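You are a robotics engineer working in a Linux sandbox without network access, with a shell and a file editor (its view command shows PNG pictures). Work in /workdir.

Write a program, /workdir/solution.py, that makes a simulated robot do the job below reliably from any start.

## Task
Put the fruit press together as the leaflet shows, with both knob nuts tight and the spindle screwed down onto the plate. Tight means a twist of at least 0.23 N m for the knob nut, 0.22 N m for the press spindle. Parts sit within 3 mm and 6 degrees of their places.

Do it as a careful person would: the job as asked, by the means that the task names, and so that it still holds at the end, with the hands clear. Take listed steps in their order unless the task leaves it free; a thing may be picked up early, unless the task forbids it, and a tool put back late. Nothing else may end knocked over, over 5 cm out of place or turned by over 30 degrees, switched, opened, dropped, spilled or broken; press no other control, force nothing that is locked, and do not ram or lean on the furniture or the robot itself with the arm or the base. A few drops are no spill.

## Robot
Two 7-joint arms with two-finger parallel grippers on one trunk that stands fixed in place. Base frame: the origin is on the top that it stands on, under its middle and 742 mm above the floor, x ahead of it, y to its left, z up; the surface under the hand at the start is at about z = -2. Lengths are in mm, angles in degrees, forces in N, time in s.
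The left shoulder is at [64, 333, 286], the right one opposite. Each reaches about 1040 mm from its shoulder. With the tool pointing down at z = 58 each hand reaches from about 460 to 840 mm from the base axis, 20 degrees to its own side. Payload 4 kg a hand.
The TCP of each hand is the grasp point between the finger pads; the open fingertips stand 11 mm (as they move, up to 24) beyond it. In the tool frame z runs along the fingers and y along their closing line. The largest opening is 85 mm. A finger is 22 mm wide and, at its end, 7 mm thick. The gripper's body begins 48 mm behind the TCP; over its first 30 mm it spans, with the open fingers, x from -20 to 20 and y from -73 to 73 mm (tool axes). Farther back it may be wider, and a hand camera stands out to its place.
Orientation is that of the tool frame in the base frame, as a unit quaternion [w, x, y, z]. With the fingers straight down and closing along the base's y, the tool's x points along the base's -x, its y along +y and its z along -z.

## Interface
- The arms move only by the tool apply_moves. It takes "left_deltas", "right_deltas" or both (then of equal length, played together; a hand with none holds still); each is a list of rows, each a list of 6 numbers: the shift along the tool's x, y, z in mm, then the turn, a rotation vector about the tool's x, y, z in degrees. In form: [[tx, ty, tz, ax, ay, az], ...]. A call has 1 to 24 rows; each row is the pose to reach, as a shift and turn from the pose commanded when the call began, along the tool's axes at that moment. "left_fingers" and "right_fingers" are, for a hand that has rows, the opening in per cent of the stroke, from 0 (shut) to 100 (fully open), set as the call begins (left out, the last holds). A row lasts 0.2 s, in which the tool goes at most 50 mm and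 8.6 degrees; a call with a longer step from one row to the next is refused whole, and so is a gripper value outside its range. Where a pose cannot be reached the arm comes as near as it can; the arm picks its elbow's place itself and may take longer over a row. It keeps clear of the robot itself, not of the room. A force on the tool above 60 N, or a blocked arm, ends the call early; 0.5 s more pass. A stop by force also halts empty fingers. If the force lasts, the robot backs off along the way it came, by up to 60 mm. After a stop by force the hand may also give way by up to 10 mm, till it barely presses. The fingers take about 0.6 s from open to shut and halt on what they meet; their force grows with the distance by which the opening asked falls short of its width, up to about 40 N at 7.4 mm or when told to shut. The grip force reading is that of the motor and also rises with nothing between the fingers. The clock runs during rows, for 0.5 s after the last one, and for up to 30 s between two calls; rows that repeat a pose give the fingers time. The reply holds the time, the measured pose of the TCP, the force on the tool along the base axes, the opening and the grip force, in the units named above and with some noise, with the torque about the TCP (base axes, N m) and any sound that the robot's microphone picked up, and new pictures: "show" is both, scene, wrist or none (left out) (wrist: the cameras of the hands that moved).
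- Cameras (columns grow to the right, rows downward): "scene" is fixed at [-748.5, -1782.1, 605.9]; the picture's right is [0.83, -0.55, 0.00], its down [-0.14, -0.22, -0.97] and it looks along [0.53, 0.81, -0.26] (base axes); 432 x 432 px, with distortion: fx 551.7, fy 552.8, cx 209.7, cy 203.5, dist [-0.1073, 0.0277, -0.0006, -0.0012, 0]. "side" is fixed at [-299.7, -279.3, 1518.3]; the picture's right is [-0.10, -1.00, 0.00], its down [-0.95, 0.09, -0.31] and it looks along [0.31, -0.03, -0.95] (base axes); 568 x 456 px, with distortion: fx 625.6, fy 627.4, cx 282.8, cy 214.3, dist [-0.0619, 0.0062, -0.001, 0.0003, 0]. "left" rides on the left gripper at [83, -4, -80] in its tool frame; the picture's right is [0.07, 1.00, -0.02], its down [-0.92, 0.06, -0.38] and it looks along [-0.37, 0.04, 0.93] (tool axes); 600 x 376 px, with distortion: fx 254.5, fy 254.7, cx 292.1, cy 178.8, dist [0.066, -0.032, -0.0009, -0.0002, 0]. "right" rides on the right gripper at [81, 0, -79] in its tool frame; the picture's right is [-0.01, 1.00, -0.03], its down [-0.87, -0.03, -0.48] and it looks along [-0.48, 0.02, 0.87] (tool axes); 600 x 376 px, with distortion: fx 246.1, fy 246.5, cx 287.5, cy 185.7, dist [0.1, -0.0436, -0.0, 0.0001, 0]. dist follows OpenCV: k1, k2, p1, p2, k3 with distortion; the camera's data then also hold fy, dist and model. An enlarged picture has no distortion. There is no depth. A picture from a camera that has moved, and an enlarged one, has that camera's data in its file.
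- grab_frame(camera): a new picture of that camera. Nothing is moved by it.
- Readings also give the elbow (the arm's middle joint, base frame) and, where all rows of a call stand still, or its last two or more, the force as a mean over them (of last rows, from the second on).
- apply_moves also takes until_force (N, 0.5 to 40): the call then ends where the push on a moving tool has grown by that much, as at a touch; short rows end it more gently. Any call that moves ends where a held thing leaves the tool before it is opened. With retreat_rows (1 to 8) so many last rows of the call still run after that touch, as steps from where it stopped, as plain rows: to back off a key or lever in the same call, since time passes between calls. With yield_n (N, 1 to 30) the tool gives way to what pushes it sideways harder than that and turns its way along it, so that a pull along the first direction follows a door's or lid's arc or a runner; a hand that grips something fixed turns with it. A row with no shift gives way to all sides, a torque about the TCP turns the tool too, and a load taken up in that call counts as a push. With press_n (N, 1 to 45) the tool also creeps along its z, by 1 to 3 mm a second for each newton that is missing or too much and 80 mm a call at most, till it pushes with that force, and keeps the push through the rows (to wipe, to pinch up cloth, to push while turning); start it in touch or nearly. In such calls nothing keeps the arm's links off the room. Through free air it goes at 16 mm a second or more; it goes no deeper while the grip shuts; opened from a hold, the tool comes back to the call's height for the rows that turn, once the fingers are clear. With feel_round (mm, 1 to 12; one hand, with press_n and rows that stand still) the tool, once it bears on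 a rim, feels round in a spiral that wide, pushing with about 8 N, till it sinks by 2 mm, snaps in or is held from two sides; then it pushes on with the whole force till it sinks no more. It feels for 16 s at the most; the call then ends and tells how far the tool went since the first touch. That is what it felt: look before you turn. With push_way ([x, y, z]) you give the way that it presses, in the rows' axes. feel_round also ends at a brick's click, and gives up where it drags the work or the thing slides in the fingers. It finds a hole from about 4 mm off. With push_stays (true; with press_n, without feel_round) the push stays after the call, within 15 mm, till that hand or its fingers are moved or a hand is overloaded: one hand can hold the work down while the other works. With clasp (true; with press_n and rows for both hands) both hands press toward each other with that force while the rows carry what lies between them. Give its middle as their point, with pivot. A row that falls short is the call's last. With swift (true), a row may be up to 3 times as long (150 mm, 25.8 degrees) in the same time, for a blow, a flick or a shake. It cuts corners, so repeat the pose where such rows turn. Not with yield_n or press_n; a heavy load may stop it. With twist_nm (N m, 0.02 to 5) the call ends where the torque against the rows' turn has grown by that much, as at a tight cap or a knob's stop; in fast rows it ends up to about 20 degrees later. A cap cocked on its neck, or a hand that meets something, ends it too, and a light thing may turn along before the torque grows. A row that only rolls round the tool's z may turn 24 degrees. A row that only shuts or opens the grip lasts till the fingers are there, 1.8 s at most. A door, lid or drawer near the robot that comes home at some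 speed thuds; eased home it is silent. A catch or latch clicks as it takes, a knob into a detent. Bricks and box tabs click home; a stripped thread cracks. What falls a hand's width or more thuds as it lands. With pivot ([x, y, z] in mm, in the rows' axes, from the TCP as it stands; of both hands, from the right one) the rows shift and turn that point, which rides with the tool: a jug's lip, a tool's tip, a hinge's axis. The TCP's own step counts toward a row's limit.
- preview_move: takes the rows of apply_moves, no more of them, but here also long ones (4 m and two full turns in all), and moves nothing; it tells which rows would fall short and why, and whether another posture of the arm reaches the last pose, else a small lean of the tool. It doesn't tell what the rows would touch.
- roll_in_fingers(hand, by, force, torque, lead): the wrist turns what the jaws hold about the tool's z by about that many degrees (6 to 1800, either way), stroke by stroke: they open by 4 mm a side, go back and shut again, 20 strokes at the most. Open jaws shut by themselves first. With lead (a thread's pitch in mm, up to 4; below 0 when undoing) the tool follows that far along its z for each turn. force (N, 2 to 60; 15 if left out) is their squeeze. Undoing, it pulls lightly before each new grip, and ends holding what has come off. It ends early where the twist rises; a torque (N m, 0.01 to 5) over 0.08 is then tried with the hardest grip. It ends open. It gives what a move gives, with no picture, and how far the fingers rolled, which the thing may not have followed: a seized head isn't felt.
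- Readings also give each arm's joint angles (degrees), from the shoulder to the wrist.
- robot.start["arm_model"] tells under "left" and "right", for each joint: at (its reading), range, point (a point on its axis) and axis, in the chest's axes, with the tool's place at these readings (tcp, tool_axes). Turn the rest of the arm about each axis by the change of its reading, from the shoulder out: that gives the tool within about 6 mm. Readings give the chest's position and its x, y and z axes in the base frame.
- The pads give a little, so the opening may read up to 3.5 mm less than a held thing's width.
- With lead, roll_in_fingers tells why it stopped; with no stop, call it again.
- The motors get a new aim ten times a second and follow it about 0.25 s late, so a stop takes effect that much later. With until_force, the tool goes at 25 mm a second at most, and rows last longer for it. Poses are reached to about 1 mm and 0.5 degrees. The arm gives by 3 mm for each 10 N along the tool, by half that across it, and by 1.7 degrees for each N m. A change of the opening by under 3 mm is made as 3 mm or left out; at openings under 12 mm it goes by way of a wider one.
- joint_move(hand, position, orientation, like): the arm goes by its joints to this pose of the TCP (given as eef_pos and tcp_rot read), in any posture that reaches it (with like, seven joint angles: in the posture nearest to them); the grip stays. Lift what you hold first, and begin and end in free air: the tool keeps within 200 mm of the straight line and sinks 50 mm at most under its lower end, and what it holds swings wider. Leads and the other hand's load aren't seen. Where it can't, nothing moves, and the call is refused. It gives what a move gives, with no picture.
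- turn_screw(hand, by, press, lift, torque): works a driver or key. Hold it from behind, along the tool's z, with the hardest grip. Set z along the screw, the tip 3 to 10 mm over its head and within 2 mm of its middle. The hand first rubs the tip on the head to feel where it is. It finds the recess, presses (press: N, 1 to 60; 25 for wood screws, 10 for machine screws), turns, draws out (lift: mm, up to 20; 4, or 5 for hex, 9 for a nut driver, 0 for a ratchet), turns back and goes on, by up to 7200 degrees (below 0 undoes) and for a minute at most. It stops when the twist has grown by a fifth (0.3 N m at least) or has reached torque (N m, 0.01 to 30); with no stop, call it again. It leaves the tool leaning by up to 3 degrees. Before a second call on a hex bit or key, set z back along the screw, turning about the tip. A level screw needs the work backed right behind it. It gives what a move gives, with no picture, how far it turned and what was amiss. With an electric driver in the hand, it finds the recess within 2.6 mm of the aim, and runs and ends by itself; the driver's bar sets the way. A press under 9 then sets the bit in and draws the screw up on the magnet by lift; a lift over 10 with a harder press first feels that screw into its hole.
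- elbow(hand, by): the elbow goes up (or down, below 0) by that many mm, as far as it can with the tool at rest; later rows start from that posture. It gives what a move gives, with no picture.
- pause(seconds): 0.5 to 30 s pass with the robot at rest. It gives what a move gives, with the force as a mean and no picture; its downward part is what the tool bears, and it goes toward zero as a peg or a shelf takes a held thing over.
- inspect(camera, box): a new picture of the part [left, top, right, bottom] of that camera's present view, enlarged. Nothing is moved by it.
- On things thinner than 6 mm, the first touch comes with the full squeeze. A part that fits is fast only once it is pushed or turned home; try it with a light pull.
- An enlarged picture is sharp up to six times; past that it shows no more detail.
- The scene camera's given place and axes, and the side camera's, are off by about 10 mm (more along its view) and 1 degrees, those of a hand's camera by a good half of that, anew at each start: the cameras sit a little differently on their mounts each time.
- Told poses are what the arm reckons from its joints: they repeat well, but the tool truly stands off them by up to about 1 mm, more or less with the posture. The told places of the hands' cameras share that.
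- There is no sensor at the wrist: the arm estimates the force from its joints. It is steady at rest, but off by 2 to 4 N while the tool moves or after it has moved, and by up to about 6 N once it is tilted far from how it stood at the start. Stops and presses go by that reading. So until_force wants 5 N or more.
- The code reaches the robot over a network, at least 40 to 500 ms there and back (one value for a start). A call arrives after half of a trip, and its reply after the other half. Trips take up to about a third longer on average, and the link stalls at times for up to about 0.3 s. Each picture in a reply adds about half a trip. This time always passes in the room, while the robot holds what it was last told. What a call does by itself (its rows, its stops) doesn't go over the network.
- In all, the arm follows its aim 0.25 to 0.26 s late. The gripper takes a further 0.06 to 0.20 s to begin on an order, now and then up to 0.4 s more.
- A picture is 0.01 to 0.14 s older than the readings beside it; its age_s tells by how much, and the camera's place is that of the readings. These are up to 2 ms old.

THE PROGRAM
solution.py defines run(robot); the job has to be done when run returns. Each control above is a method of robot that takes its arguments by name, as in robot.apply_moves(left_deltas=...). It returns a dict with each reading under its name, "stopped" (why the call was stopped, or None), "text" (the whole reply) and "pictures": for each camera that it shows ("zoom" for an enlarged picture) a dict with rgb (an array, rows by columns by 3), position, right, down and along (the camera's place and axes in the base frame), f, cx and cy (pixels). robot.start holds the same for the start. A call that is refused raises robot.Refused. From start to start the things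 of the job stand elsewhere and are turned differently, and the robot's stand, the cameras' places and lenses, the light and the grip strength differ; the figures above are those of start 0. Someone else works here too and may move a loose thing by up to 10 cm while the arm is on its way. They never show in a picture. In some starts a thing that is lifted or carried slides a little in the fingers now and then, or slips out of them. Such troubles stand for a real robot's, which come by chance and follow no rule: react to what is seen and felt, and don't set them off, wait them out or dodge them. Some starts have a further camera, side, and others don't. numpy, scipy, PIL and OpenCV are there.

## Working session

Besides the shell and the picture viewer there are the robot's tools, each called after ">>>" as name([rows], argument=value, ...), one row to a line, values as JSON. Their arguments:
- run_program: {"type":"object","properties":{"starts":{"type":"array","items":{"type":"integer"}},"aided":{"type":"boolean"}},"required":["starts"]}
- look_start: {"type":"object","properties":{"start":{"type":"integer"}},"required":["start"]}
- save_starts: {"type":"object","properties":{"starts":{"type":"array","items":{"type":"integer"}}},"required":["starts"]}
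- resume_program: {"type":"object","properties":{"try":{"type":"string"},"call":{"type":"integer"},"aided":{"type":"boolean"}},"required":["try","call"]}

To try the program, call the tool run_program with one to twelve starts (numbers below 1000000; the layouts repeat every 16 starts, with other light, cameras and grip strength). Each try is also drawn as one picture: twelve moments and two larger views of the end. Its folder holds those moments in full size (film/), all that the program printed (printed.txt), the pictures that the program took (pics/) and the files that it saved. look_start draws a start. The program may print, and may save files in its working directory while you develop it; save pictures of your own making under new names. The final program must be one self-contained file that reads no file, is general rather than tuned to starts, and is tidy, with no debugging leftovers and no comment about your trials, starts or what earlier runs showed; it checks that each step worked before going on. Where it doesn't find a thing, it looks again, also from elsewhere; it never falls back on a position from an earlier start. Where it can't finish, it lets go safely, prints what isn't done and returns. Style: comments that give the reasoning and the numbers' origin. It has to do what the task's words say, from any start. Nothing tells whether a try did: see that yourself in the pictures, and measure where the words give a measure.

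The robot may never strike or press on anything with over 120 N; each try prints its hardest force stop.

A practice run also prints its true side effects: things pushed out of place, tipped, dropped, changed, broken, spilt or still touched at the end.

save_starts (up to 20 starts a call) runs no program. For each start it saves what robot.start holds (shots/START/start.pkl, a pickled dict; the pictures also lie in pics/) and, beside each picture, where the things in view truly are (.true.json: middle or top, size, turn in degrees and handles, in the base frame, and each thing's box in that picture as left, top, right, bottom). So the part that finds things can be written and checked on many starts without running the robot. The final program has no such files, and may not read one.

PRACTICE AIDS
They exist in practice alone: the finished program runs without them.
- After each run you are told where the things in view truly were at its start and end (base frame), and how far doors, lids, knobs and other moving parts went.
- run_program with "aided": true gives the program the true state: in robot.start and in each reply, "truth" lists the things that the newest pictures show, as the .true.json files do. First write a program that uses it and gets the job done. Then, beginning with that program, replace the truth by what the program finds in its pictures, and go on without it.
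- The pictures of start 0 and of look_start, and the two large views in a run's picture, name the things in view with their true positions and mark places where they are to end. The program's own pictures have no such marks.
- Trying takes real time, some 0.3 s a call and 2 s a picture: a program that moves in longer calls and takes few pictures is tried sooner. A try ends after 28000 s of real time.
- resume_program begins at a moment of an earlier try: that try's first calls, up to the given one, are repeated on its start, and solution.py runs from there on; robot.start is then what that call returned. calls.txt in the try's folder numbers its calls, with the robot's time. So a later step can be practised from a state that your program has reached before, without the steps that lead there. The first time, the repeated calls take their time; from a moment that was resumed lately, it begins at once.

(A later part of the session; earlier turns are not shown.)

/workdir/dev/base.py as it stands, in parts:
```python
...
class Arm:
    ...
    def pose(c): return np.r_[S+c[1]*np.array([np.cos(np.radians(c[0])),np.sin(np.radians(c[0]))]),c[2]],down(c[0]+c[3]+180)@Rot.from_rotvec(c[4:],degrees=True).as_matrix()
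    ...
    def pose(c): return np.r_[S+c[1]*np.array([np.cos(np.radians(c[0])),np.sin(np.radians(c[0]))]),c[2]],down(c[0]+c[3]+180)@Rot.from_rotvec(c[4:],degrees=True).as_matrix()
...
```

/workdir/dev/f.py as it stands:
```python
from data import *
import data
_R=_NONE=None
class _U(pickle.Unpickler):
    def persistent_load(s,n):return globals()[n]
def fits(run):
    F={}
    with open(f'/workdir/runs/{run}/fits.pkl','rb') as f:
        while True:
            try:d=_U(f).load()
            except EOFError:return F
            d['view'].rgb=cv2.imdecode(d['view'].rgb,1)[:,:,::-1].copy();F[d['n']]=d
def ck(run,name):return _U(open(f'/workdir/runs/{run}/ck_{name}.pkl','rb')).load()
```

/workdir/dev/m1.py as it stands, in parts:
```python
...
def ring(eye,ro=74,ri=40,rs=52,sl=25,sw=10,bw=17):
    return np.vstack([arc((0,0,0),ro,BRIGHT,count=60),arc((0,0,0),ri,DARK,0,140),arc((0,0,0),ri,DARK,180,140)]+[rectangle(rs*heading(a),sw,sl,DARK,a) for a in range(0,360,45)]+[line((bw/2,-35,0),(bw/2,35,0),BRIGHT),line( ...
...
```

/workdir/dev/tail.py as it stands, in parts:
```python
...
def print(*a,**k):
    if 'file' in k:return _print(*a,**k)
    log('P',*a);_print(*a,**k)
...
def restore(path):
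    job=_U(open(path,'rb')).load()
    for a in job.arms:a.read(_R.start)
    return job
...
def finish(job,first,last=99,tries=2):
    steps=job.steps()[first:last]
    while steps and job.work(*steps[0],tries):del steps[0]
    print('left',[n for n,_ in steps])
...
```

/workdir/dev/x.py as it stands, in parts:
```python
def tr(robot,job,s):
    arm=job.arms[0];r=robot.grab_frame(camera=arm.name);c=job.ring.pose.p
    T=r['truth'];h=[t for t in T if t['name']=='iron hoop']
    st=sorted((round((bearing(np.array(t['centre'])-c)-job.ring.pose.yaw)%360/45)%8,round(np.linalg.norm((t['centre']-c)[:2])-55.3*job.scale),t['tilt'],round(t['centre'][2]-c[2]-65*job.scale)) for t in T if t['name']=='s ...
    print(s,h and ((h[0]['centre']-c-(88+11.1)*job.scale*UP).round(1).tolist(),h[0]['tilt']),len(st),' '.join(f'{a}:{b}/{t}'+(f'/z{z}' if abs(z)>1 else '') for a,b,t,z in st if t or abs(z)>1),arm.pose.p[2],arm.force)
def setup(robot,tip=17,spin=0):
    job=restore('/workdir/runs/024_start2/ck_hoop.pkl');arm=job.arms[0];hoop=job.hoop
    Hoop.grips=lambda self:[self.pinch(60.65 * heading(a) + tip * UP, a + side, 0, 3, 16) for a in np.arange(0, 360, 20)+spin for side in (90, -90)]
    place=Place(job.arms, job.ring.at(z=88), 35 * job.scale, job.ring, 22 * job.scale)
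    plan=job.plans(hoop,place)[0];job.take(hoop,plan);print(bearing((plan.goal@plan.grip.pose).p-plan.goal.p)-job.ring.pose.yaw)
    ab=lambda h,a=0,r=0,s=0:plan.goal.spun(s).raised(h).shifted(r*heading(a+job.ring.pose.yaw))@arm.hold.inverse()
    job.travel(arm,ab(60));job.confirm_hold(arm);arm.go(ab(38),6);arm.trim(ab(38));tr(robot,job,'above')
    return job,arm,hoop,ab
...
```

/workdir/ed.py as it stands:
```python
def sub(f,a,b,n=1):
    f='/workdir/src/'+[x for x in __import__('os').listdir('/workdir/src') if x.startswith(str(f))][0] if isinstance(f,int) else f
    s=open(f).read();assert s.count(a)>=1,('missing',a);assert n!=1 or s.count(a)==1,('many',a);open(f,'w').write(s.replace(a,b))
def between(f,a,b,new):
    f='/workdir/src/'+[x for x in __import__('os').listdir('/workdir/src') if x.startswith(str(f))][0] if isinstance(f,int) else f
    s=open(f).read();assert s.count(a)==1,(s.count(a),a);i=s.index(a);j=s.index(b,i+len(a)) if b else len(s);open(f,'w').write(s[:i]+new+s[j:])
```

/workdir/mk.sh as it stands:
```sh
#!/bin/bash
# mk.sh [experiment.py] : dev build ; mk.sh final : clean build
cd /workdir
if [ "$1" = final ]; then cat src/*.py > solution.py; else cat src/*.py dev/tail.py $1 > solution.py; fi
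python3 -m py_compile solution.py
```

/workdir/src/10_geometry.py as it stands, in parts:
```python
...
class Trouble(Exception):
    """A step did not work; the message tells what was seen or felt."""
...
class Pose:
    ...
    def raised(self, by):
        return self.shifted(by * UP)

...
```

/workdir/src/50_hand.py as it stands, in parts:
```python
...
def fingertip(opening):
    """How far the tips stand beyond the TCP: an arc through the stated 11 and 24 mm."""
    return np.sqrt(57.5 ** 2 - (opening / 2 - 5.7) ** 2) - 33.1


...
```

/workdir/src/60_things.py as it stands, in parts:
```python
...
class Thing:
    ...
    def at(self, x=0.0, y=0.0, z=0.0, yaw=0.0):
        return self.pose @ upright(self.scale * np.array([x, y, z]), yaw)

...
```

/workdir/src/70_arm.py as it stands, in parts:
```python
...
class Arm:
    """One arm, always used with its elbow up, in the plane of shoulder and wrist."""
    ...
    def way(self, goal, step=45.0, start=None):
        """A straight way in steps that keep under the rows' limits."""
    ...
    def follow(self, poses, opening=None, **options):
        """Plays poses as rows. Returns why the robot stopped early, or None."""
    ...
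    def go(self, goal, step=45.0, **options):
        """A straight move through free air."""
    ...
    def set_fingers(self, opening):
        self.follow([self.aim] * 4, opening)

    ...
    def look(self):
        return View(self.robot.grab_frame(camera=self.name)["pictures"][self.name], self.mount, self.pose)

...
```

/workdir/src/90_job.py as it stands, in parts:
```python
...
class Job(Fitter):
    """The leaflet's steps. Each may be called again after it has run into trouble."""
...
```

```bash
cd /workdir/dev && python3 - <<'EOF'
from f import *
for run in ('017_start8','018_start8','019_start8','024_start2','036_start2'):
    try:F=fits(run)
    except Exception as e:print(run,e);continue
    last=None
    for n,d in F.items():
        T={t['name']:t for t in d['truth']}
        if 'iron hoop' in T and 'stave ring' in T:
            h=T['iron hoop'];s=(h['centre'],h['tilt'],h['size'],T['stave ring']['centre'],T['stave ring']['size'][2],T['stave']['size'][2],sorted((t['centre'][2],t['tilt']) for t in d['truth'] if t['name']=='stave'))
            if s[:2]!=last and h['centre'][2]>80:print(run,n,*s)
            last=s[:2]
EOF
```

```text
017_start8 4 [356.0, -160.0, 164.0] 1 [115.0, 115.0, 20.0] [366.0, -159.0, 27.0] 21.0 109.0 [(76.0, 0), (76.0, 0), (76.0, 0), (76.0, 0), (76.0, 0), (76.0, 0), (76.0, 0), (76.0, 0)]
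017_start8 5 [356.0, -160.0, 143.0] 0 [115.0, 115.0, 20.0] [366.0, -159.0, 27.0] 21.0 109.0 [(76.0, 0), (76.0, 0), (76.0, 0), (76.0, 0), (76.0, 0), (76.0, 0), (76.0, 0), (76.0, 0)]
017_start8 6 [356.0, -160.0, 144.0] 0 [115.0, 115.0, 20.0] [366.0, -159.0, 27.0] 21.0 109.0 [(76.0, 0), (76.0, 0), (76.0, 0), (76.0, 0), (76.0, 0), (76.0, 0), (76.0, 0), (76.0, 0)]
017_start8 7 [355.0, -162.0, 111.0] 1 [115.0, 115.0, 20.0] [367.0, -158.0, 27.0] 21.0 109.0 [(76.0, 0), (76.0, 0), (76.0, 0), (76.0, 0), (76.0, 1), (76.0, 1), (76.0, 1), (76.0, 4)]
017_start8 10 [355.0, -162.0, 110.0] 1 [115.0, 115.0, 20.0] [367.0, -158.0, 27.0] 21.0 109.0 [(76.0, 0), (76.0, 0), (76.0, 0), (76.0, 0), (76.0, 1), (76.0, 1), (76.0, 1), (76.0, 1)]
017_start8 12 [355.0, -161.0, 110.0] 1 [115.0, 115.0, 20.0] [367.0, -158.0, 27.0] 21.0 109.0 [(76.0, 0), (76.0, 0), (76.0, 0), (76.0, 0), (76.0, 0), (76.0, 1), (76.0, 1), (76.0, 1)]
017_start8 14 [355.0, -162.0, 110.0] 1 [115.0, 115.0, 20.0] [367.0, -158.0, 27.0] 21.0 109.0 [(76.0, 0), (76.0, 0), (76.0, 0), (76.0, 0), (76.0, 0), (76.0, 1), (76.0, 1), (76.0, 2)]
017_start8 16 [355.0, -161.0, 110.0] 1 [115.0, 115.0, 20.0] [367.0, -158.0, 27.0] 21.0 109.0 [(76.0, 0), (76.0, 0), (76.0, 0), (76.0, 0), (76.0, 0), (76.0, 1), (76.0, 1), (76.0, 1)]
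018_start8 1 [355.0, -161.0, 110.0] 1 [115.0, 115.0, 20.0] [367.0, -158.0, 27.0] 21.0 109.0 [(76.0, 0), (76.0, 0), (76.0, 0), (76.0, 0), (76.0, 0), (76.0, 1), (76.0, 1), (76.0, 1)]
019_start8 1 [355.0, -161.0, 110.0] 1 [115.0, 115.0, 20.0] [367.0, -158.0, 27.0] 21.0 109.0 [(76.0, 0), (76.0, 0), (76.0, 0), (76.0, 0), (76.0, 0), (76.0, 1), (76.0, 1), (76.0, 1)]
024_start2 83 [387.0, 214.0, 178.0] 0 [119.0, 119.0, 21.0] [397.0, 212.0, 35.0] 22.0 113.0 [(85.0, 0), (85.0, 0), (85.0, 0), (85.0, 0), (85.0, 0), (85.0, 0), (85.0, 0), (85.0, 0)]
024_start2 84 [387.0, 215.0, 158.0] 0 [119.0, 119.0, 21.0] [397.0, 212.0, 35.0] 22.0 113.0 [(85.0, 0), (85.0, 0), (85.0, 0), (85.0, 0), (85.0, 0), (85.0, 0), (85.0, 0), (85.0, 0)]
024_start2 86 [387.0, 214.0, 143.0] 0 [119.0, 119.0, 21.0] [397.0, 212.0, 35.0] 22.0 113.0 [(85.0, 0), (85.0, 0), (85.0, 0), (85.0, 0), (85.0, 0), (85.0, 0), (85.0, 0), (85.0, 0)]
024_start2 87 [380.0, 208.0, 139.0] 5 [119.0, 119.0, 21.0] [397.0, 212.0, 35.0] 22.0 113.0 [(85.0, 0), (85.0, 0), (85.0, 0), (85.0, 1), (85.0, 2), (86.0, 4), (86.0, 4), (86.0, 5)]
024_start2 89 [383.0, 219.0, 122.0] 8 [119.0, 119.0, 21.0] [398.0, 213.0, 35.0] 22.0 113.0 [(85.0, 0), (85.0, 0), (85.0, 1), (85.0, 2), (85.0, 4), (86.0, 4), (86.0, 4), (86.0, 6)]
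024_start2 97 [383.0, 218.0, 120.0] 10 [119.0, 119.0, 21.0] [398.0, 212.0, 35.0] 22.0 113.0 [(85.0, 0), (85.0, 1), (85.0, 2), (85.0, 2), (85.0, 4), (85.0, 4), (86.0, 4), (86.0, 5)]
024_start2 99 [381.0, 217.0, 119.0] 9 [119.0, 119.0, 21.0] [396.0, 212.0, 35.0] 22.0 113.0 [(85.0, 0), (85.0, 1), (85.0, 1), (85.0, 3), (86.0, 3), (86.0, 4), (86.0, 4), (86.0, 5)]
024_start2 101 [381.0, 216.0, 119.0] 9 [119.0, 119.0, 21.0] [396.0, 212.0, 35.0] 22.0 113.0 [(85.0, 0), (85.0, 0), (85.0, 1), (85.0, 3), (85.0, 4), (86.0, 3), (86.0, 4), (86.0, 5)]
024_start2 103 [381.0, 216.0, 118.0] 9 [119.0, 119.0, 21.0] [396.0, 212.0, 35.0] 22.0 113.0 [(85.0, 0), (85.0, 0), (85.0, 1), (85.0, 3), (85.0, 4), (86.0, 3), (86.0, 4), (86.0, 5)]
024_start2 105 [381.0, 216.0, 119.0] 9 [119.0, 119.0, 21.0] [396.0, 212.0, 35.0] 22.0 113.0 [(85.0, 0), (85.0, 0), (85.0, 1), (85.0, 3), (85.0, 3), (85.0, 4), (85.0, 4), (86.0, 5)]
024_start2 121 [381.0, 216.0, 118.0] 9 [119.0, 119.0, 21.0] [396.0, 212.0, 35.0] 22.0 113.0 [(85.0, 0), (85.0, 1), (85.0, 1), (85.0, 3), (85.0, 3), (85.0, 4), (85.0, 4), (86.0, 5)]
024_start2 123 [381.0, 216.0, 119.0] 9 [119.0, 119.0, 21.0] [396.0, 212.0, 35.0] 22.0 113.0 [(85.0, 0), (85.0, 1), (85.0, 1), (85.0, 3), (85.0, 3), (85.0, 4), (85.0, 4), (86.0, 5)]
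024_start2 127 [381.0, 216.0, 118.0] 9 [119.0, 119.0, 21.0] [396.0, 212.0, 35.0] 22.0 113.0 [(85.0, 0), (85.0, 1), (85.0, 1), (85.0, 3), (85.0, 3), (85.0, 4), (85.0, 4), (86.0, 5)]
024_start2 129 [381.0, 216.0, 119.0] 9 [119.0, 119.0, 21.0] [396.0, 212.0, 35.0] 22.0 113.0 [(85.0, 0), (85.0, 1), (85.0, 1), (85.0, 3), (85.0, 3), (85.0, 4), (85.0, 4), (86.0, 5)]
024_start2 131 [381.0, 216.0, 119.0] 8 [119.0, 119.0, 21.0] [396.0, 212.0, 35.0] 22.0 113.0 [(85.0, 0), (85.0, 1), (85.0, 1), (85.0, 3), (85.0, 3), (85.0, 4), (85.0, 4), (86.0, 5)]
036_start2 4 [387.0, 214.0, 177.0] 0 [119.0, 119.0, 21.0] [397.0, 212.0, 35.0] 22.0 113.0 [(85.0, 0), (85.0, 0), (85.0, 0), (85.0, 0), (85.0, 0), (85.0, 0), (85.0, 0), (85.0, 0)]
036_start2 5 [387.0, 214.0, 155.0] 0 [119.0, 119.0, 21.0] [397.0, 212.0, 35.0] 22.0 113.0 [(85.0, 0), (85.0, 0), (85.0, 0), (85.0, 0), (85.0, 0), (85.0, 0), (85.0, 0), (85.0, 0)]
036_start2 7 [387.0, 213.0, 143.0] 0 [119.0, 119.0, 21.0] [397.0, 212.0, 35.0] 22.0 113.0 [(85.0, 0), (85.0, 0), (85.0, 0), (85.0, 0), (85.0, 0), (85.0, 0), (85.0, 0), (85.0, 0)]
036_start2 8 [380.0, 215.0, 140.0] 4 [119.0, 119.0, 21.0] [397.0, 212.0, 35.0] 22.0 113.0 [(85.0, 0), (85.0, 0), (85.0, 0), (85.0, 0), (85.0, 1), (85.0, 3), (85.0, 3), (85.0, 4)]
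036_start2 9 [385.0, 223.0, 121.0] 7 [119.0, 119.0, 21.0] [397.0, 215.0, 35.0] 22.0 113.0 [(85.0, 0), (85.0, 0), (85.0, 1), (85.0, 2), (85.0, 3), (85.0, 3), (86.0, 4), (86.0, 5)]
036_start2 10 [385.0, 221.0, 118.0] 5 [119.0, 119.0, 21.0] [398.0, 215.0, 35.0] 22.0 113.0 [(85.0, 0), (85.0, 0), (85.0, 2), (85.0, 3), (85.0, 3), (85.0, 3), (85.0, 4), (86.0, 5)]
036_start2 11 [384.0, 216.0, 121.0] 2 [119.0, 119.0, 21.0] [398.0, 215.0, 35.0] 22.0 113.0 [(85.0, 0), (85.0, 1), (85.0, 1), (85.0, 1), (85.0, 1), (85.0, 1), (85.0, 1), (85.0, 2)]
036_start2 12 [386.0, 216.0, 121.0] 0 [119.0, 119.0, 21.0] [398.0, 215.0, 35.0] 22.0 113.0 [(85.0, 0), (85.0, 0), (85.0, 0), (85.0, 0), (85.0, 0), (85.0, 0), (85.0, 0), (85.0, 1)]
```

```bash
cd /workdir && python3 - <<'EOF'
from ed import *
sub('/workdir/dev/h.py',"(88+11.1)","(91.3+11.1)")
EOF
cat dev/h.py > dev/x.py; cat >> dev/x.py <<'EOF'
def main(robot):
    job,arm,hoop,ab=setup(robot,16)
    for s in (6.5,3,9,-3):
        arm.go(ab(34,s=s));arm.follow(arm.way(ab(22,s=s),3)+[ab(22,s=s)]*2);tr(robot,job,f'spin {s} lag {arm.pose.p[2]-ab(22).p[2]:.1f}');arm.go(ab(34,s=s),3);tr(robot,job,'    up')
        if max(t['centre'][2] for t in _TR if t['name']=='stave')>88:break
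EOF
./mk.sh dev/x.py; python3 - <<'EOF'
import cv2,numpy as np
im=cv2.imread('/workdir/runs/030_start2/z0.jpg').astype(np.float32)
g=im[...,2]-im[...,0]*0.3
c=np.array([301.,197.]);A=np.radians(np.arange(0,360,0.5));R=np.arange(125,165,0.1)
for it in range(3):
    P=cv2.remap(cv2.GaussianBlur(g,(0,0),0.8),(c[0]+np.outer(np.cos(A),R)).astype(np.float32),(c[1]+np.outer(np.sin(A),R)).astype(np.float32),cv2.INTER_CUBIC)
    D=cv2.GaussianBlur(np.gradient(P,axis=1),(21,1),4);r=R[D.argmax(1)]
    M=np.c_[np.ones_like(A),np.cos(A),np.sin(A),np.cos(2*A),np.sin(2*A)];w=np.ones_like(A)
    for _ in range(30):
        x=np.linalg.lstsq(M*w[:,None],r*w,rcond=None)[0];e=r-M@x;w=1/np.sqrt(1+e*e)
    c+=x[1:3]
e[abs(e)>1.2]=0;S=abs(np.fft.rfft(e))/360;print(x,[(k,round(S[k],2)) for k in np.argsort(-S)[:5]])
EOF
```

```text
[1.40876322e+02 2.71147066e-01 1.02852248e-01 3.27690086e+00
 2.80991142e+00] [(np.int64(4), np.float64(0.17)), (np.int64(7), np.float64(0.15)), (np.int64(13), np.float64(0.11)), (np.int64(3), np.float64(0.11)), (np.int64(10), np.float64(0.1))]
```

>>> resume_program(try="024_start2", call=260, aided=true)

```text
start 2: the program ran to its end; ended at 606 s after 22 calls; force stops 0; side effects: fp hoop is still touched; fp stave6 does not stay where it was left; picture: runs/037_start2/film.png
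truly, at the start (base frame, mm): stave ring middle [361.0, 482.0, 10.0], turned -93.0 degrees; stave middle [199.0, 136.0, 59.0], turned 47.0 degrees; stave middle [166.0, 101.0, 59.0], turned 47.0 degrees; stave middle [133.0, 66.0, 59.0], turned 50.0 degrees; stave middle [100.0, 31.0, 59.0], turned 42.0 degrees; stave middle [242.0, 95.0, 59.0], turned -133.0 degrees; stave middle [209.0, 60.0, 59.0], turned -133.0 degrees; stave middle [176.0, 25.0, 59.0], turned -133.0 degrees; stave middle [144.0, -10.0, 59.0], turned -133.0 degrees; iron hoop middle [334.0, -195.0, 9.0], turned -114.0 degrees; pressing plate middle [521.0, 636.0, 48.0], turned -102.0 degrees; cross beam middle [194.0, 442.0, 14.0], turned -97.0 degrees; knob nut middle [238.0, 705.0, 8.0], turned -90.0 degrees; knob nut middle [430.0, 670.0, 8.0], turned -83.0 degrees; press spindle middle [498.0, -45.0, 51.0], turned 33.0 degrees; spindle block middle [498.0, -45.0, 19.0], turned -115.0 degrees
truly, at the end (base frame, mm): stave ring middle [397.0, 212.0, 35.0], turned -101.0 degrees; stave middle [397.0, 266.0, 85.0], turned -11.0 degrees; stave middle [358.0, 258.0, 85.0], turned 34.0 degrees; stave middle [335.0, 224.0, 85.0], turned 78.0 degrees; stave middle [343.0, 185.0, 85.0], turned 124.0 degrees; stave middle [376.0, 162.0, 85.0], turned 169.0 degrees; stave middle [416.0, 171.0, 94.0], turned -146.0 degrees; stave middle [439.0, 204.0, 85.0], turned -101.0 degrees; stave middle [431.0, 244.0, 85.0], turned -57.0 degrees; iron hoop middle [386.0, 214.0, 151.0], turned -79.0 degrees; pressing plate middle [521.0, 636.0, 48.0], turned -102.0 degrees; cross beam middle [194.0, 442.0, 14.0], turned -97.0 degrees; knob nut middle [238.0, 705.0, 8.0], turned -90.0 degrees; knob nut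 middle [430.0, 670.0, 8.0], turned -83.0 degrees; press spindle middle [498.0, -45.0, 51.0], turned 33.0 degrees; stave rack middle [171.0, 63.0, 9.0], turned -133.0 degrees
179.99999999999437
above ([-0.2, 1.1, 35.2], 1) 8  184.2 [ 2.5  1.5 -1.5]
spin 6.5 lag 1.9 ([-0.2, 0.1, 21.2], 0) 8 7:0/1 170.2 [-2.   2.7  3.1]
    up ([-0.2, 0.1, 30.2], 0) 8 7:-1/0/z9 180.1 [-0.2  2.  -2.9]
```

```bash
cd /workdir && cat dev/h.py > dev/x.py; cat >> dev/x.py <<'EOF'
def main(robot):
    job=restore('/workdir/runs/024_start2/ck_hoop.pkl');arm=job.arms[0]
    ov=Job.overlook
    def o(self,*a):ov(self,*a);tr(robot,job,'  true')
    Job.overlook=o
    fo=Arm.follow
    def f(self,poses,*a,**k):
        if 'press_n' not in k:return fo(self,poses,*a,**k)
        z0=job.ring.at(z=91.3+22.2).p[2]+fingertip(37.5)
        for h in np.r_[24:9:-1.5,8:-6:-3]:
            p=poses[0].raised(z0+h-poses[0].p[2]);fo(self,self.way(p,2)+[p]);tr(robot,job,f'cmd {h:.1f} at {self.pose.p[2]-z0:.1f}')
            if self.force[2]>22:break
        cv2.imwrite('z.jpg',arm.look().rgb[:,:,::-1]);arm.follow(arm.way(arm.aim.raised(60),10));arm.follow(arm.way(arm.aim.raised(30),10));tr(robot,job,'up');raise Trouble('end')
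    Arm.follow=f
    finish(job,10,11,tries=1)
EOF
./mk.sh dev/x.py
```

```text
(no output)
```

>>> resume_program(try="024_start2", call=260, aided=true)

```text
start 2: the program ran to its end; ended at 656 s after 63 calls; force stops 0; side effects: none; picture: runs/038_start2/film.png
truly, at the start (base frame, mm): stave ring middle [361.0, 482.0, 10.0], turned -93.0 degrees; stave middle [199.0, 136.0, 59.0], turned 47.0 degrees; stave middle [166.0, 101.0, 59.0], turned 47.0 degrees; stave middle [133.0, 66.0, 59.0], turned 50.0 degrees; stave middle [100.0, 31.0, 59.0], turned 42.0 degrees; stave middle [242.0, 95.0, 59.0], turned -133.0 degrees; stave middle [209.0, 60.0, 59.0], turned -133.0 degrees; stave middle [176.0, 25.0, 59.0], turned -133.0 degrees; stave middle [144.0, -10.0, 59.0], turned -133.0 degrees; iron hoop middle [334.0, -195.0, 9.0], turned -114.0 degrees; pressing plate middle [521.0, 636.0, 48.0], turned -102.0 degrees; cross beam middle [194.0, 442.0, 14.0], turned -97.0 degrees; knob nut middle [238.0, 705.0, 8.0], turned -90.0 degrees; knob nut middle [430.0, 670.0, 8.0], turned -83.0 degrees; press spindle middle [498.0, -45.0, 51.0], turned 33.0 degrees; spindle block middle [498.0, -45.0, 19.0], turned -115.0 degrees
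truly, at the end (base frame, mm): stave ring middle [394.0, 212.0, 35.0], turned -100.0 degrees; stave middle [392.0, 265.0, 85.0], turned -10.0 degrees; stave middle [354.0, 256.0, 85.0], turned 34.0 degrees; stave middle [332.0, 224.0, 85.0], turned 78.0 degrees; stave middle [341.0, 184.0, 85.0], turned 125.0 degrees; stave middle [374.0, 163.0, 85.0], turned 171.0 degrees; stave middle [413.0, 171.0, 85.0], turned -145.0 degrees; stave middle [434.0, 205.0, 85.0], turned -100.0 degrees; stave middle [426.0, 244.0, 85.0], turned -56.0 degrees; iron hoop middle [380.0, 214.0, 121.0], turned -80.0 degrees; pressing plate middle [521.0, 636.0, 48.0], turned -102.0 degrees; cross beam middle [194.0, 442.0, 14.0], turned -97.0 degrees; knob nut middle [238.0, 705.0, 8.0], turned -90.0 degrees; knob nut middle [430.0, 670.0, 8.0], turned -83.0 degrees; press spindle middle [498.0, -45.0, 51.0], turned 33.0 degrees; leaflet middle [709.0, 259.0, 126.0], turned -98.0 degrees
  true ([-9.4, 1.3, 17.4], 5) 8 0:-5/5 1:-3/4 2:-1/1 6:-1/1 7:-4/4 243.9 [ 3.4 -1.2  0.6]
hoop 0.65 [-7.82  0.68 20.17]
cmd 24.0 at 23.4 ([-9.4, 1.3, 17.4], 5) 8 0:-5/5 1:-3/4 2:-1/1 6:-1/1 7:-4/4 177.5 [3.  0.8 1.6]
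cmd 22.5 at 22.4 ([-9.4, 1.3, 17.4], 5) 8 0:-5/5 1:-3/4 2:-1/1 6:-1/1 7:-4/4 176.5 [3.5 0.7 1.4]
cmd 21.0 at 22.2 ([-9.4, 1.3, 17.4], 5) 8 0:-5/5 1:-3/4 2:-1/1 6:-1/1 7:-4/4 176.3 [2.8 1.2 3.1]
cmd 19.5 at 20.9 ([-7.4, 5.3, 15.4], 6) 8 0:-4/4 1:-2/3 6:-3/3 7:-4/4 175.0 [5.5 0.4 4.3]
cmd 18.0 at 18.2 ([-7.4, -2.7, 11.4], 6) 8 0:-3/4 1:-4/5 2:-4/5 7:-2/2 172.3 [ 2.6 -0.1  2.2]
cmd 16.5 at 17.2 ([-7.4, -3.7, 11.4], 6) 8 0:-3/4 1:-4/5 2:-4/5 7:-2/1 171.3 [2.  0.4 4.9]
cmd 15.0 at 17.0 ([-7.4, -3.7, 11.4], 6) 8 0:-3/4 1:-4/5 2:-4/5 7:-2/1 171.1 [1.3 0.8 5.6]
cmd 13.5 at 16.0 ([-7.4, -4.7, 10.4], 6) 8 0:-3/4 1:-5/6 2:-5/6 3:-1/2 7:-1/1 170.1 [1.6 1.4 5.8]
cmd 12.0 at 11.8 ([-7.4, 1.3, 1.4], 9) 8 0:-5/5 1:-3/4 2:-1/2 3:0/1 6:-1/1 7:-4/4 165.9 [ 0.4 -0.1 -0.7]
cmd 10.5 at 11.1 ([-7.4, 1.3, 1.4], 9) 8 0:-5/5 1:-3/4 2:-1/2 3:0/1 6:-1/1 7:-4/4 165.2 [-0.1  1.2  1. ]
cmd 8.0 at 9.2 ([-7.4, 0.3, 1.4], 8) 8 0:-4/4 1:-3/4 2:-1/2 3:0/2 6:-2/1 7:-4/3 163.3 [0.6 0.2 3.6]
cmd 5.0 at 8.3 ([-7.4, -0.7, 1.4], 8) 8 0:-4/4 1:-4/5 2:-1/3 3:-1/2 6:-1/1 7:-3/3 162.4 [-0.2  2.   7.5]
cmd 2.0 at 4.8 ([-6.4, 0.3, 0.4], 5) 8 0:-5/2 1:-3/2 2:-1/2 3:0/3 4:1/1 5:0/1 6:-1/4 7:-4/2 158.9 [1.1 1.1 7.1]
cmd -1.0 at 4.0 ([-5.4, 0.3, 0.4], 4) 8 0:-4/2 1:-3/2 2:-1/1 3:0/3 4:1/2 5:0/1 6:-2/4 7:-4/2 158.1 [2.  1.9 9.9]
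cmd -4.0 at 0.4 ([-5.4, 0.3, 0.4], 1) 8 0:-4/1 1:-3/1 2:-1/1 3:0/2 4:1/1 5:1/1 6:-1/2 154.5 [5.4 2.1 7.6]
up ([-6.4, 0.3, 0.4], 2) 8 0:-5/2 1:-3/2 2:-1/2 3:0/2 4:2/1 6:-1/1 7:-3/1 240.6 [ 0.6  1.5 -1.5]
Trouble with the hoop: end
left ['the hoop']
```

```bash
cd /workdir && cat dev/h.py > dev/x.py; cat >> dev/x.py <<'EOF'
def main(robot):
    job,arm,hoop,ab=setup(robot,13)
    arm.go(ab(34),3);tr(robot,job,'at')
    arm.load=None;arm.set_fingers(20);tr(robot,job,'open');arm.go(arm.aim.raised(60),10);tr(robot,job,'up')
EOF
./mk.sh dev/x.py
```

```text
(no output)
```

>>> resume_program(try="024_start2", call=260, aided=true)

```text
start 2: the program ran to its end; ended at 569 s after 0 calls; force stops 0; side effects: none; picture: runs/039_start2/film.png
truly, at the start (base frame, mm): stave ring middle [361.0, 482.0, 10.0], turned -93.0 degrees; stave middle [199.0, 136.0, 59.0], turned 47.0 degrees; stave middle [166.0, 101.0, 59.0], turned 47.0 degrees; stave middle [133.0, 66.0, 59.0], turned 50.0 degrees; stave middle [100.0, 31.0, 59.0], turned 42.0 degrees; stave middle [242.0, 95.0, 59.0], turned -133.0 degrees; stave middle [209.0, 60.0, 59.0], turned -133.0 degrees; stave middle [176.0, 25.0, 59.0], turned -133.0 degrees; stave middle [144.0, -10.0, 59.0], turned -133.0 degrees; iron hoop middle [334.0, -195.0, 9.0], turned -114.0 degrees; pressing plate middle [521.0, 636.0, 48.0], turned -102.0 degrees; cross beam middle [194.0, 442.0, 14.0], turned -97.0 degrees; knob nut middle [238.0, 705.0, 8.0], turned -90.0 degrees; knob nut middle [430.0, 670.0, 8.0], turned -83.0 degrees; press spindle middle [498.0, -45.0, 51.0], turned 33.0 degrees; spindle block middle [498.0, -45.0, 19.0], turned -115.0 degrees
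truly, at the end (base frame, mm): stave ring middle [397.0, 212.0, 35.0], turned -101.0 degrees; stave middle [396.0, 266.0, 85.0], turned -11.0 degrees; stave middle [357.0, 258.0, 85.0], turned 34.0 degrees; stave middle [335.0, 224.0, 85.0], turned 79.0 degrees; stave middle [343.0, 184.0, 85.0], turned 124.0 degrees; stave middle [377.0, 162.0, 85.0], turned 170.0 degrees; stave middle [417.0, 171.0, 85.0], turned -146.0 degrees; stave middle [439.0, 204.0, 85.0], turned -100.0 degrees; stave middle [430.0, 244.0, 85.0], turned -56.0 degrees; iron hoop middle [334.0, -195.0, 9.0], turned -114.0 degrees; pressing plate middle [521.0, 636.0, 48.0], turned -102.0 degrees; cross beam middle [194.0, 442.0, 14.0], turned -97.0 degrees; knob nut middle [238.0, 705.0, 8.0], turned -90.0 degrees; knob nut middle [430.0, 670.0, 8.0], turned -83.0 degrees; press spindle middle [498.0, -45.0, 51.0], turned 33.0 degrees; stave rack middle [171.0, 63.0, 9.0], turned -133.0 degrees
Traceback (most recent call last):
  File "solution.py", line 1727, in run
    try:(globals().get('main') or _run)(_R)
        ~~~~~~~~~~~~~~~~~~~~~~~~~~~~~~~^^^^
  File "solution.py", line 1744, in main
    job,arm,hoop,ab=setup(robot,13)
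                    ~~~~~^^^^^^^^^^
  File "solution.py", line 1739, in setup
    plan=job.plans(hoop,place)[0];job.take(hoop,plan);print(bearing((plan.goal@plan.grip.pose).p-plan.goal.p)-job.ring.pose.yaw)
         ~~~~~~~~~~~~~~~~~~~~~^^^
IndexError: list index out of range
```

```bash
cd /workdir && sed -i 's/job.ring, 22 \* job.scale/job.ring, 28 * job.scale/' dev/h.py dev/x.py && ./mk.sh dev/x.py
```

```text
(no output)
```

>>> resume_program(try="024_start2", call=260, aided=true)

```text
start 2: the program ran to its end; ended at 609 s after 23 calls; force stops 0; side effects: none; picture: runs/040_start2/film.png
truly, at the start (base frame, mm): stave ring middle [361.0, 482.0, 10.0], turned -93.0 degrees; stave middle [199.0, 136.0, 59.0], turned 47.0 degrees; stave middle [166.0, 101.0, 59.0], turned 47.0 degrees; stave middle [133.0, 66.0, 59.0], turned 50.0 degrees; stave middle [100.0, 31.0, 59.0], turned 42.0 degrees; stave middle [242.0, 95.0, 59.0], turned -133.0 degrees; stave middle [209.0, 60.0, 59.0], turned -133.0 degrees; stave middle [176.0, 25.0, 59.0], turned -133.0 degrees; stave middle [144.0, -10.0, 59.0], turned -133.0 degrees; iron hoop middle [334.0, -195.0, 9.0], turned -114.0 degrees; pressing plate middle [521.0, 636.0, 48.0], turned -102.0 degrees; cross beam middle [194.0, 442.0, 14.0], turned -97.0 degrees; knob nut middle [238.0, 705.0, 8.0], turned -90.0 degrees; knob nut middle [430.0, 670.0, 8.0], turned -83.0 degrees; press spindle middle [498.0, -45.0, 51.0], turned 33.0 degrees; spindle block middle [498.0, -45.0, 19.0], turned -115.0 degrees
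truly, at the end (base frame, mm): stave ring middle [397.0, 211.0, 35.0], turned -100.0 degrees; stave middle [395.0, 261.0, 86.0], turned -10.0 degrees; stave middle [358.0, 254.0, 86.0], turned 35.0 degrees; stave middle [335.0, 222.0, 85.0], turned 78.0 degrees; stave middle [344.0, 183.0, 85.0], turned 124.0 degrees; stave middle [377.0, 161.0, 85.0], turned 170.0 degrees; stave middle [417.0, 170.0, 85.0], turned -145.0 degrees; stave middle [438.0, 204.0, 85.0], turned -100.0 degrees; stave middle [428.0, 241.0, 85.0], turned -55.0 degrees; iron hoop middle [385.0, 205.0, 138.0], turned -85.0 degrees; pressing plate middle [521.0, 636.0, 48.0], turned -102.0 degrees; cross beam middle [194.0, 442.0, 14.0], turned -97.0 degrees; knob nut middle [238.0, 705.0, 8.0], turned -90.0 degrees; knob nut middle [430.0, 670.0, 8.0], turned -83.0 degrees; press spindle middle [498.0, -45.0, 51.0], turned 33.0 degrees; leaflet middle [709.0, 259.0, 126.0], turned -98.0 degrees
-5.629274824059394e-12
above ([0.8, 0.1, 36.2], 0) 8  182.1 [ 2.5 -0.2  1.1]
at ([0.8, 0.1, 31.2], 0) 8  177.1 [ 0.6  0.5 -1.9]
open ([-1.2, -8.9, 17.2], 6) 8 0:0/1 1:-3/4 2:-5/5 3:-4/4 4:-1/1 177.5 [1.7 0.7 0. ]
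up ([-1.2, -8.9, 17.2], 6) 8 0:0/1 1:-3/4 2:-5/5 3:-4/4 4:-1/1 238.0 [ 2.4 -0.8 -1.3]
```

```bash
cd /workdir && ls && wc -l src/*.py
```

```text
__pycache__
dev
e.py
ed.py
mk.sh
mont.py
pics
runs
shots
solution.py
src
src_bak1
start0
truth.py
v
   85 src/10_geometry.py
   91 src/20_view.py
  140 src/30_edges.py
   72 src/40_search.py
   53 src/50_hand.py
  294 src/60_things.py
  217 src/70_arm.py
  281 src/80_bench.py
  396 src/90_job.py
 1629 total
```

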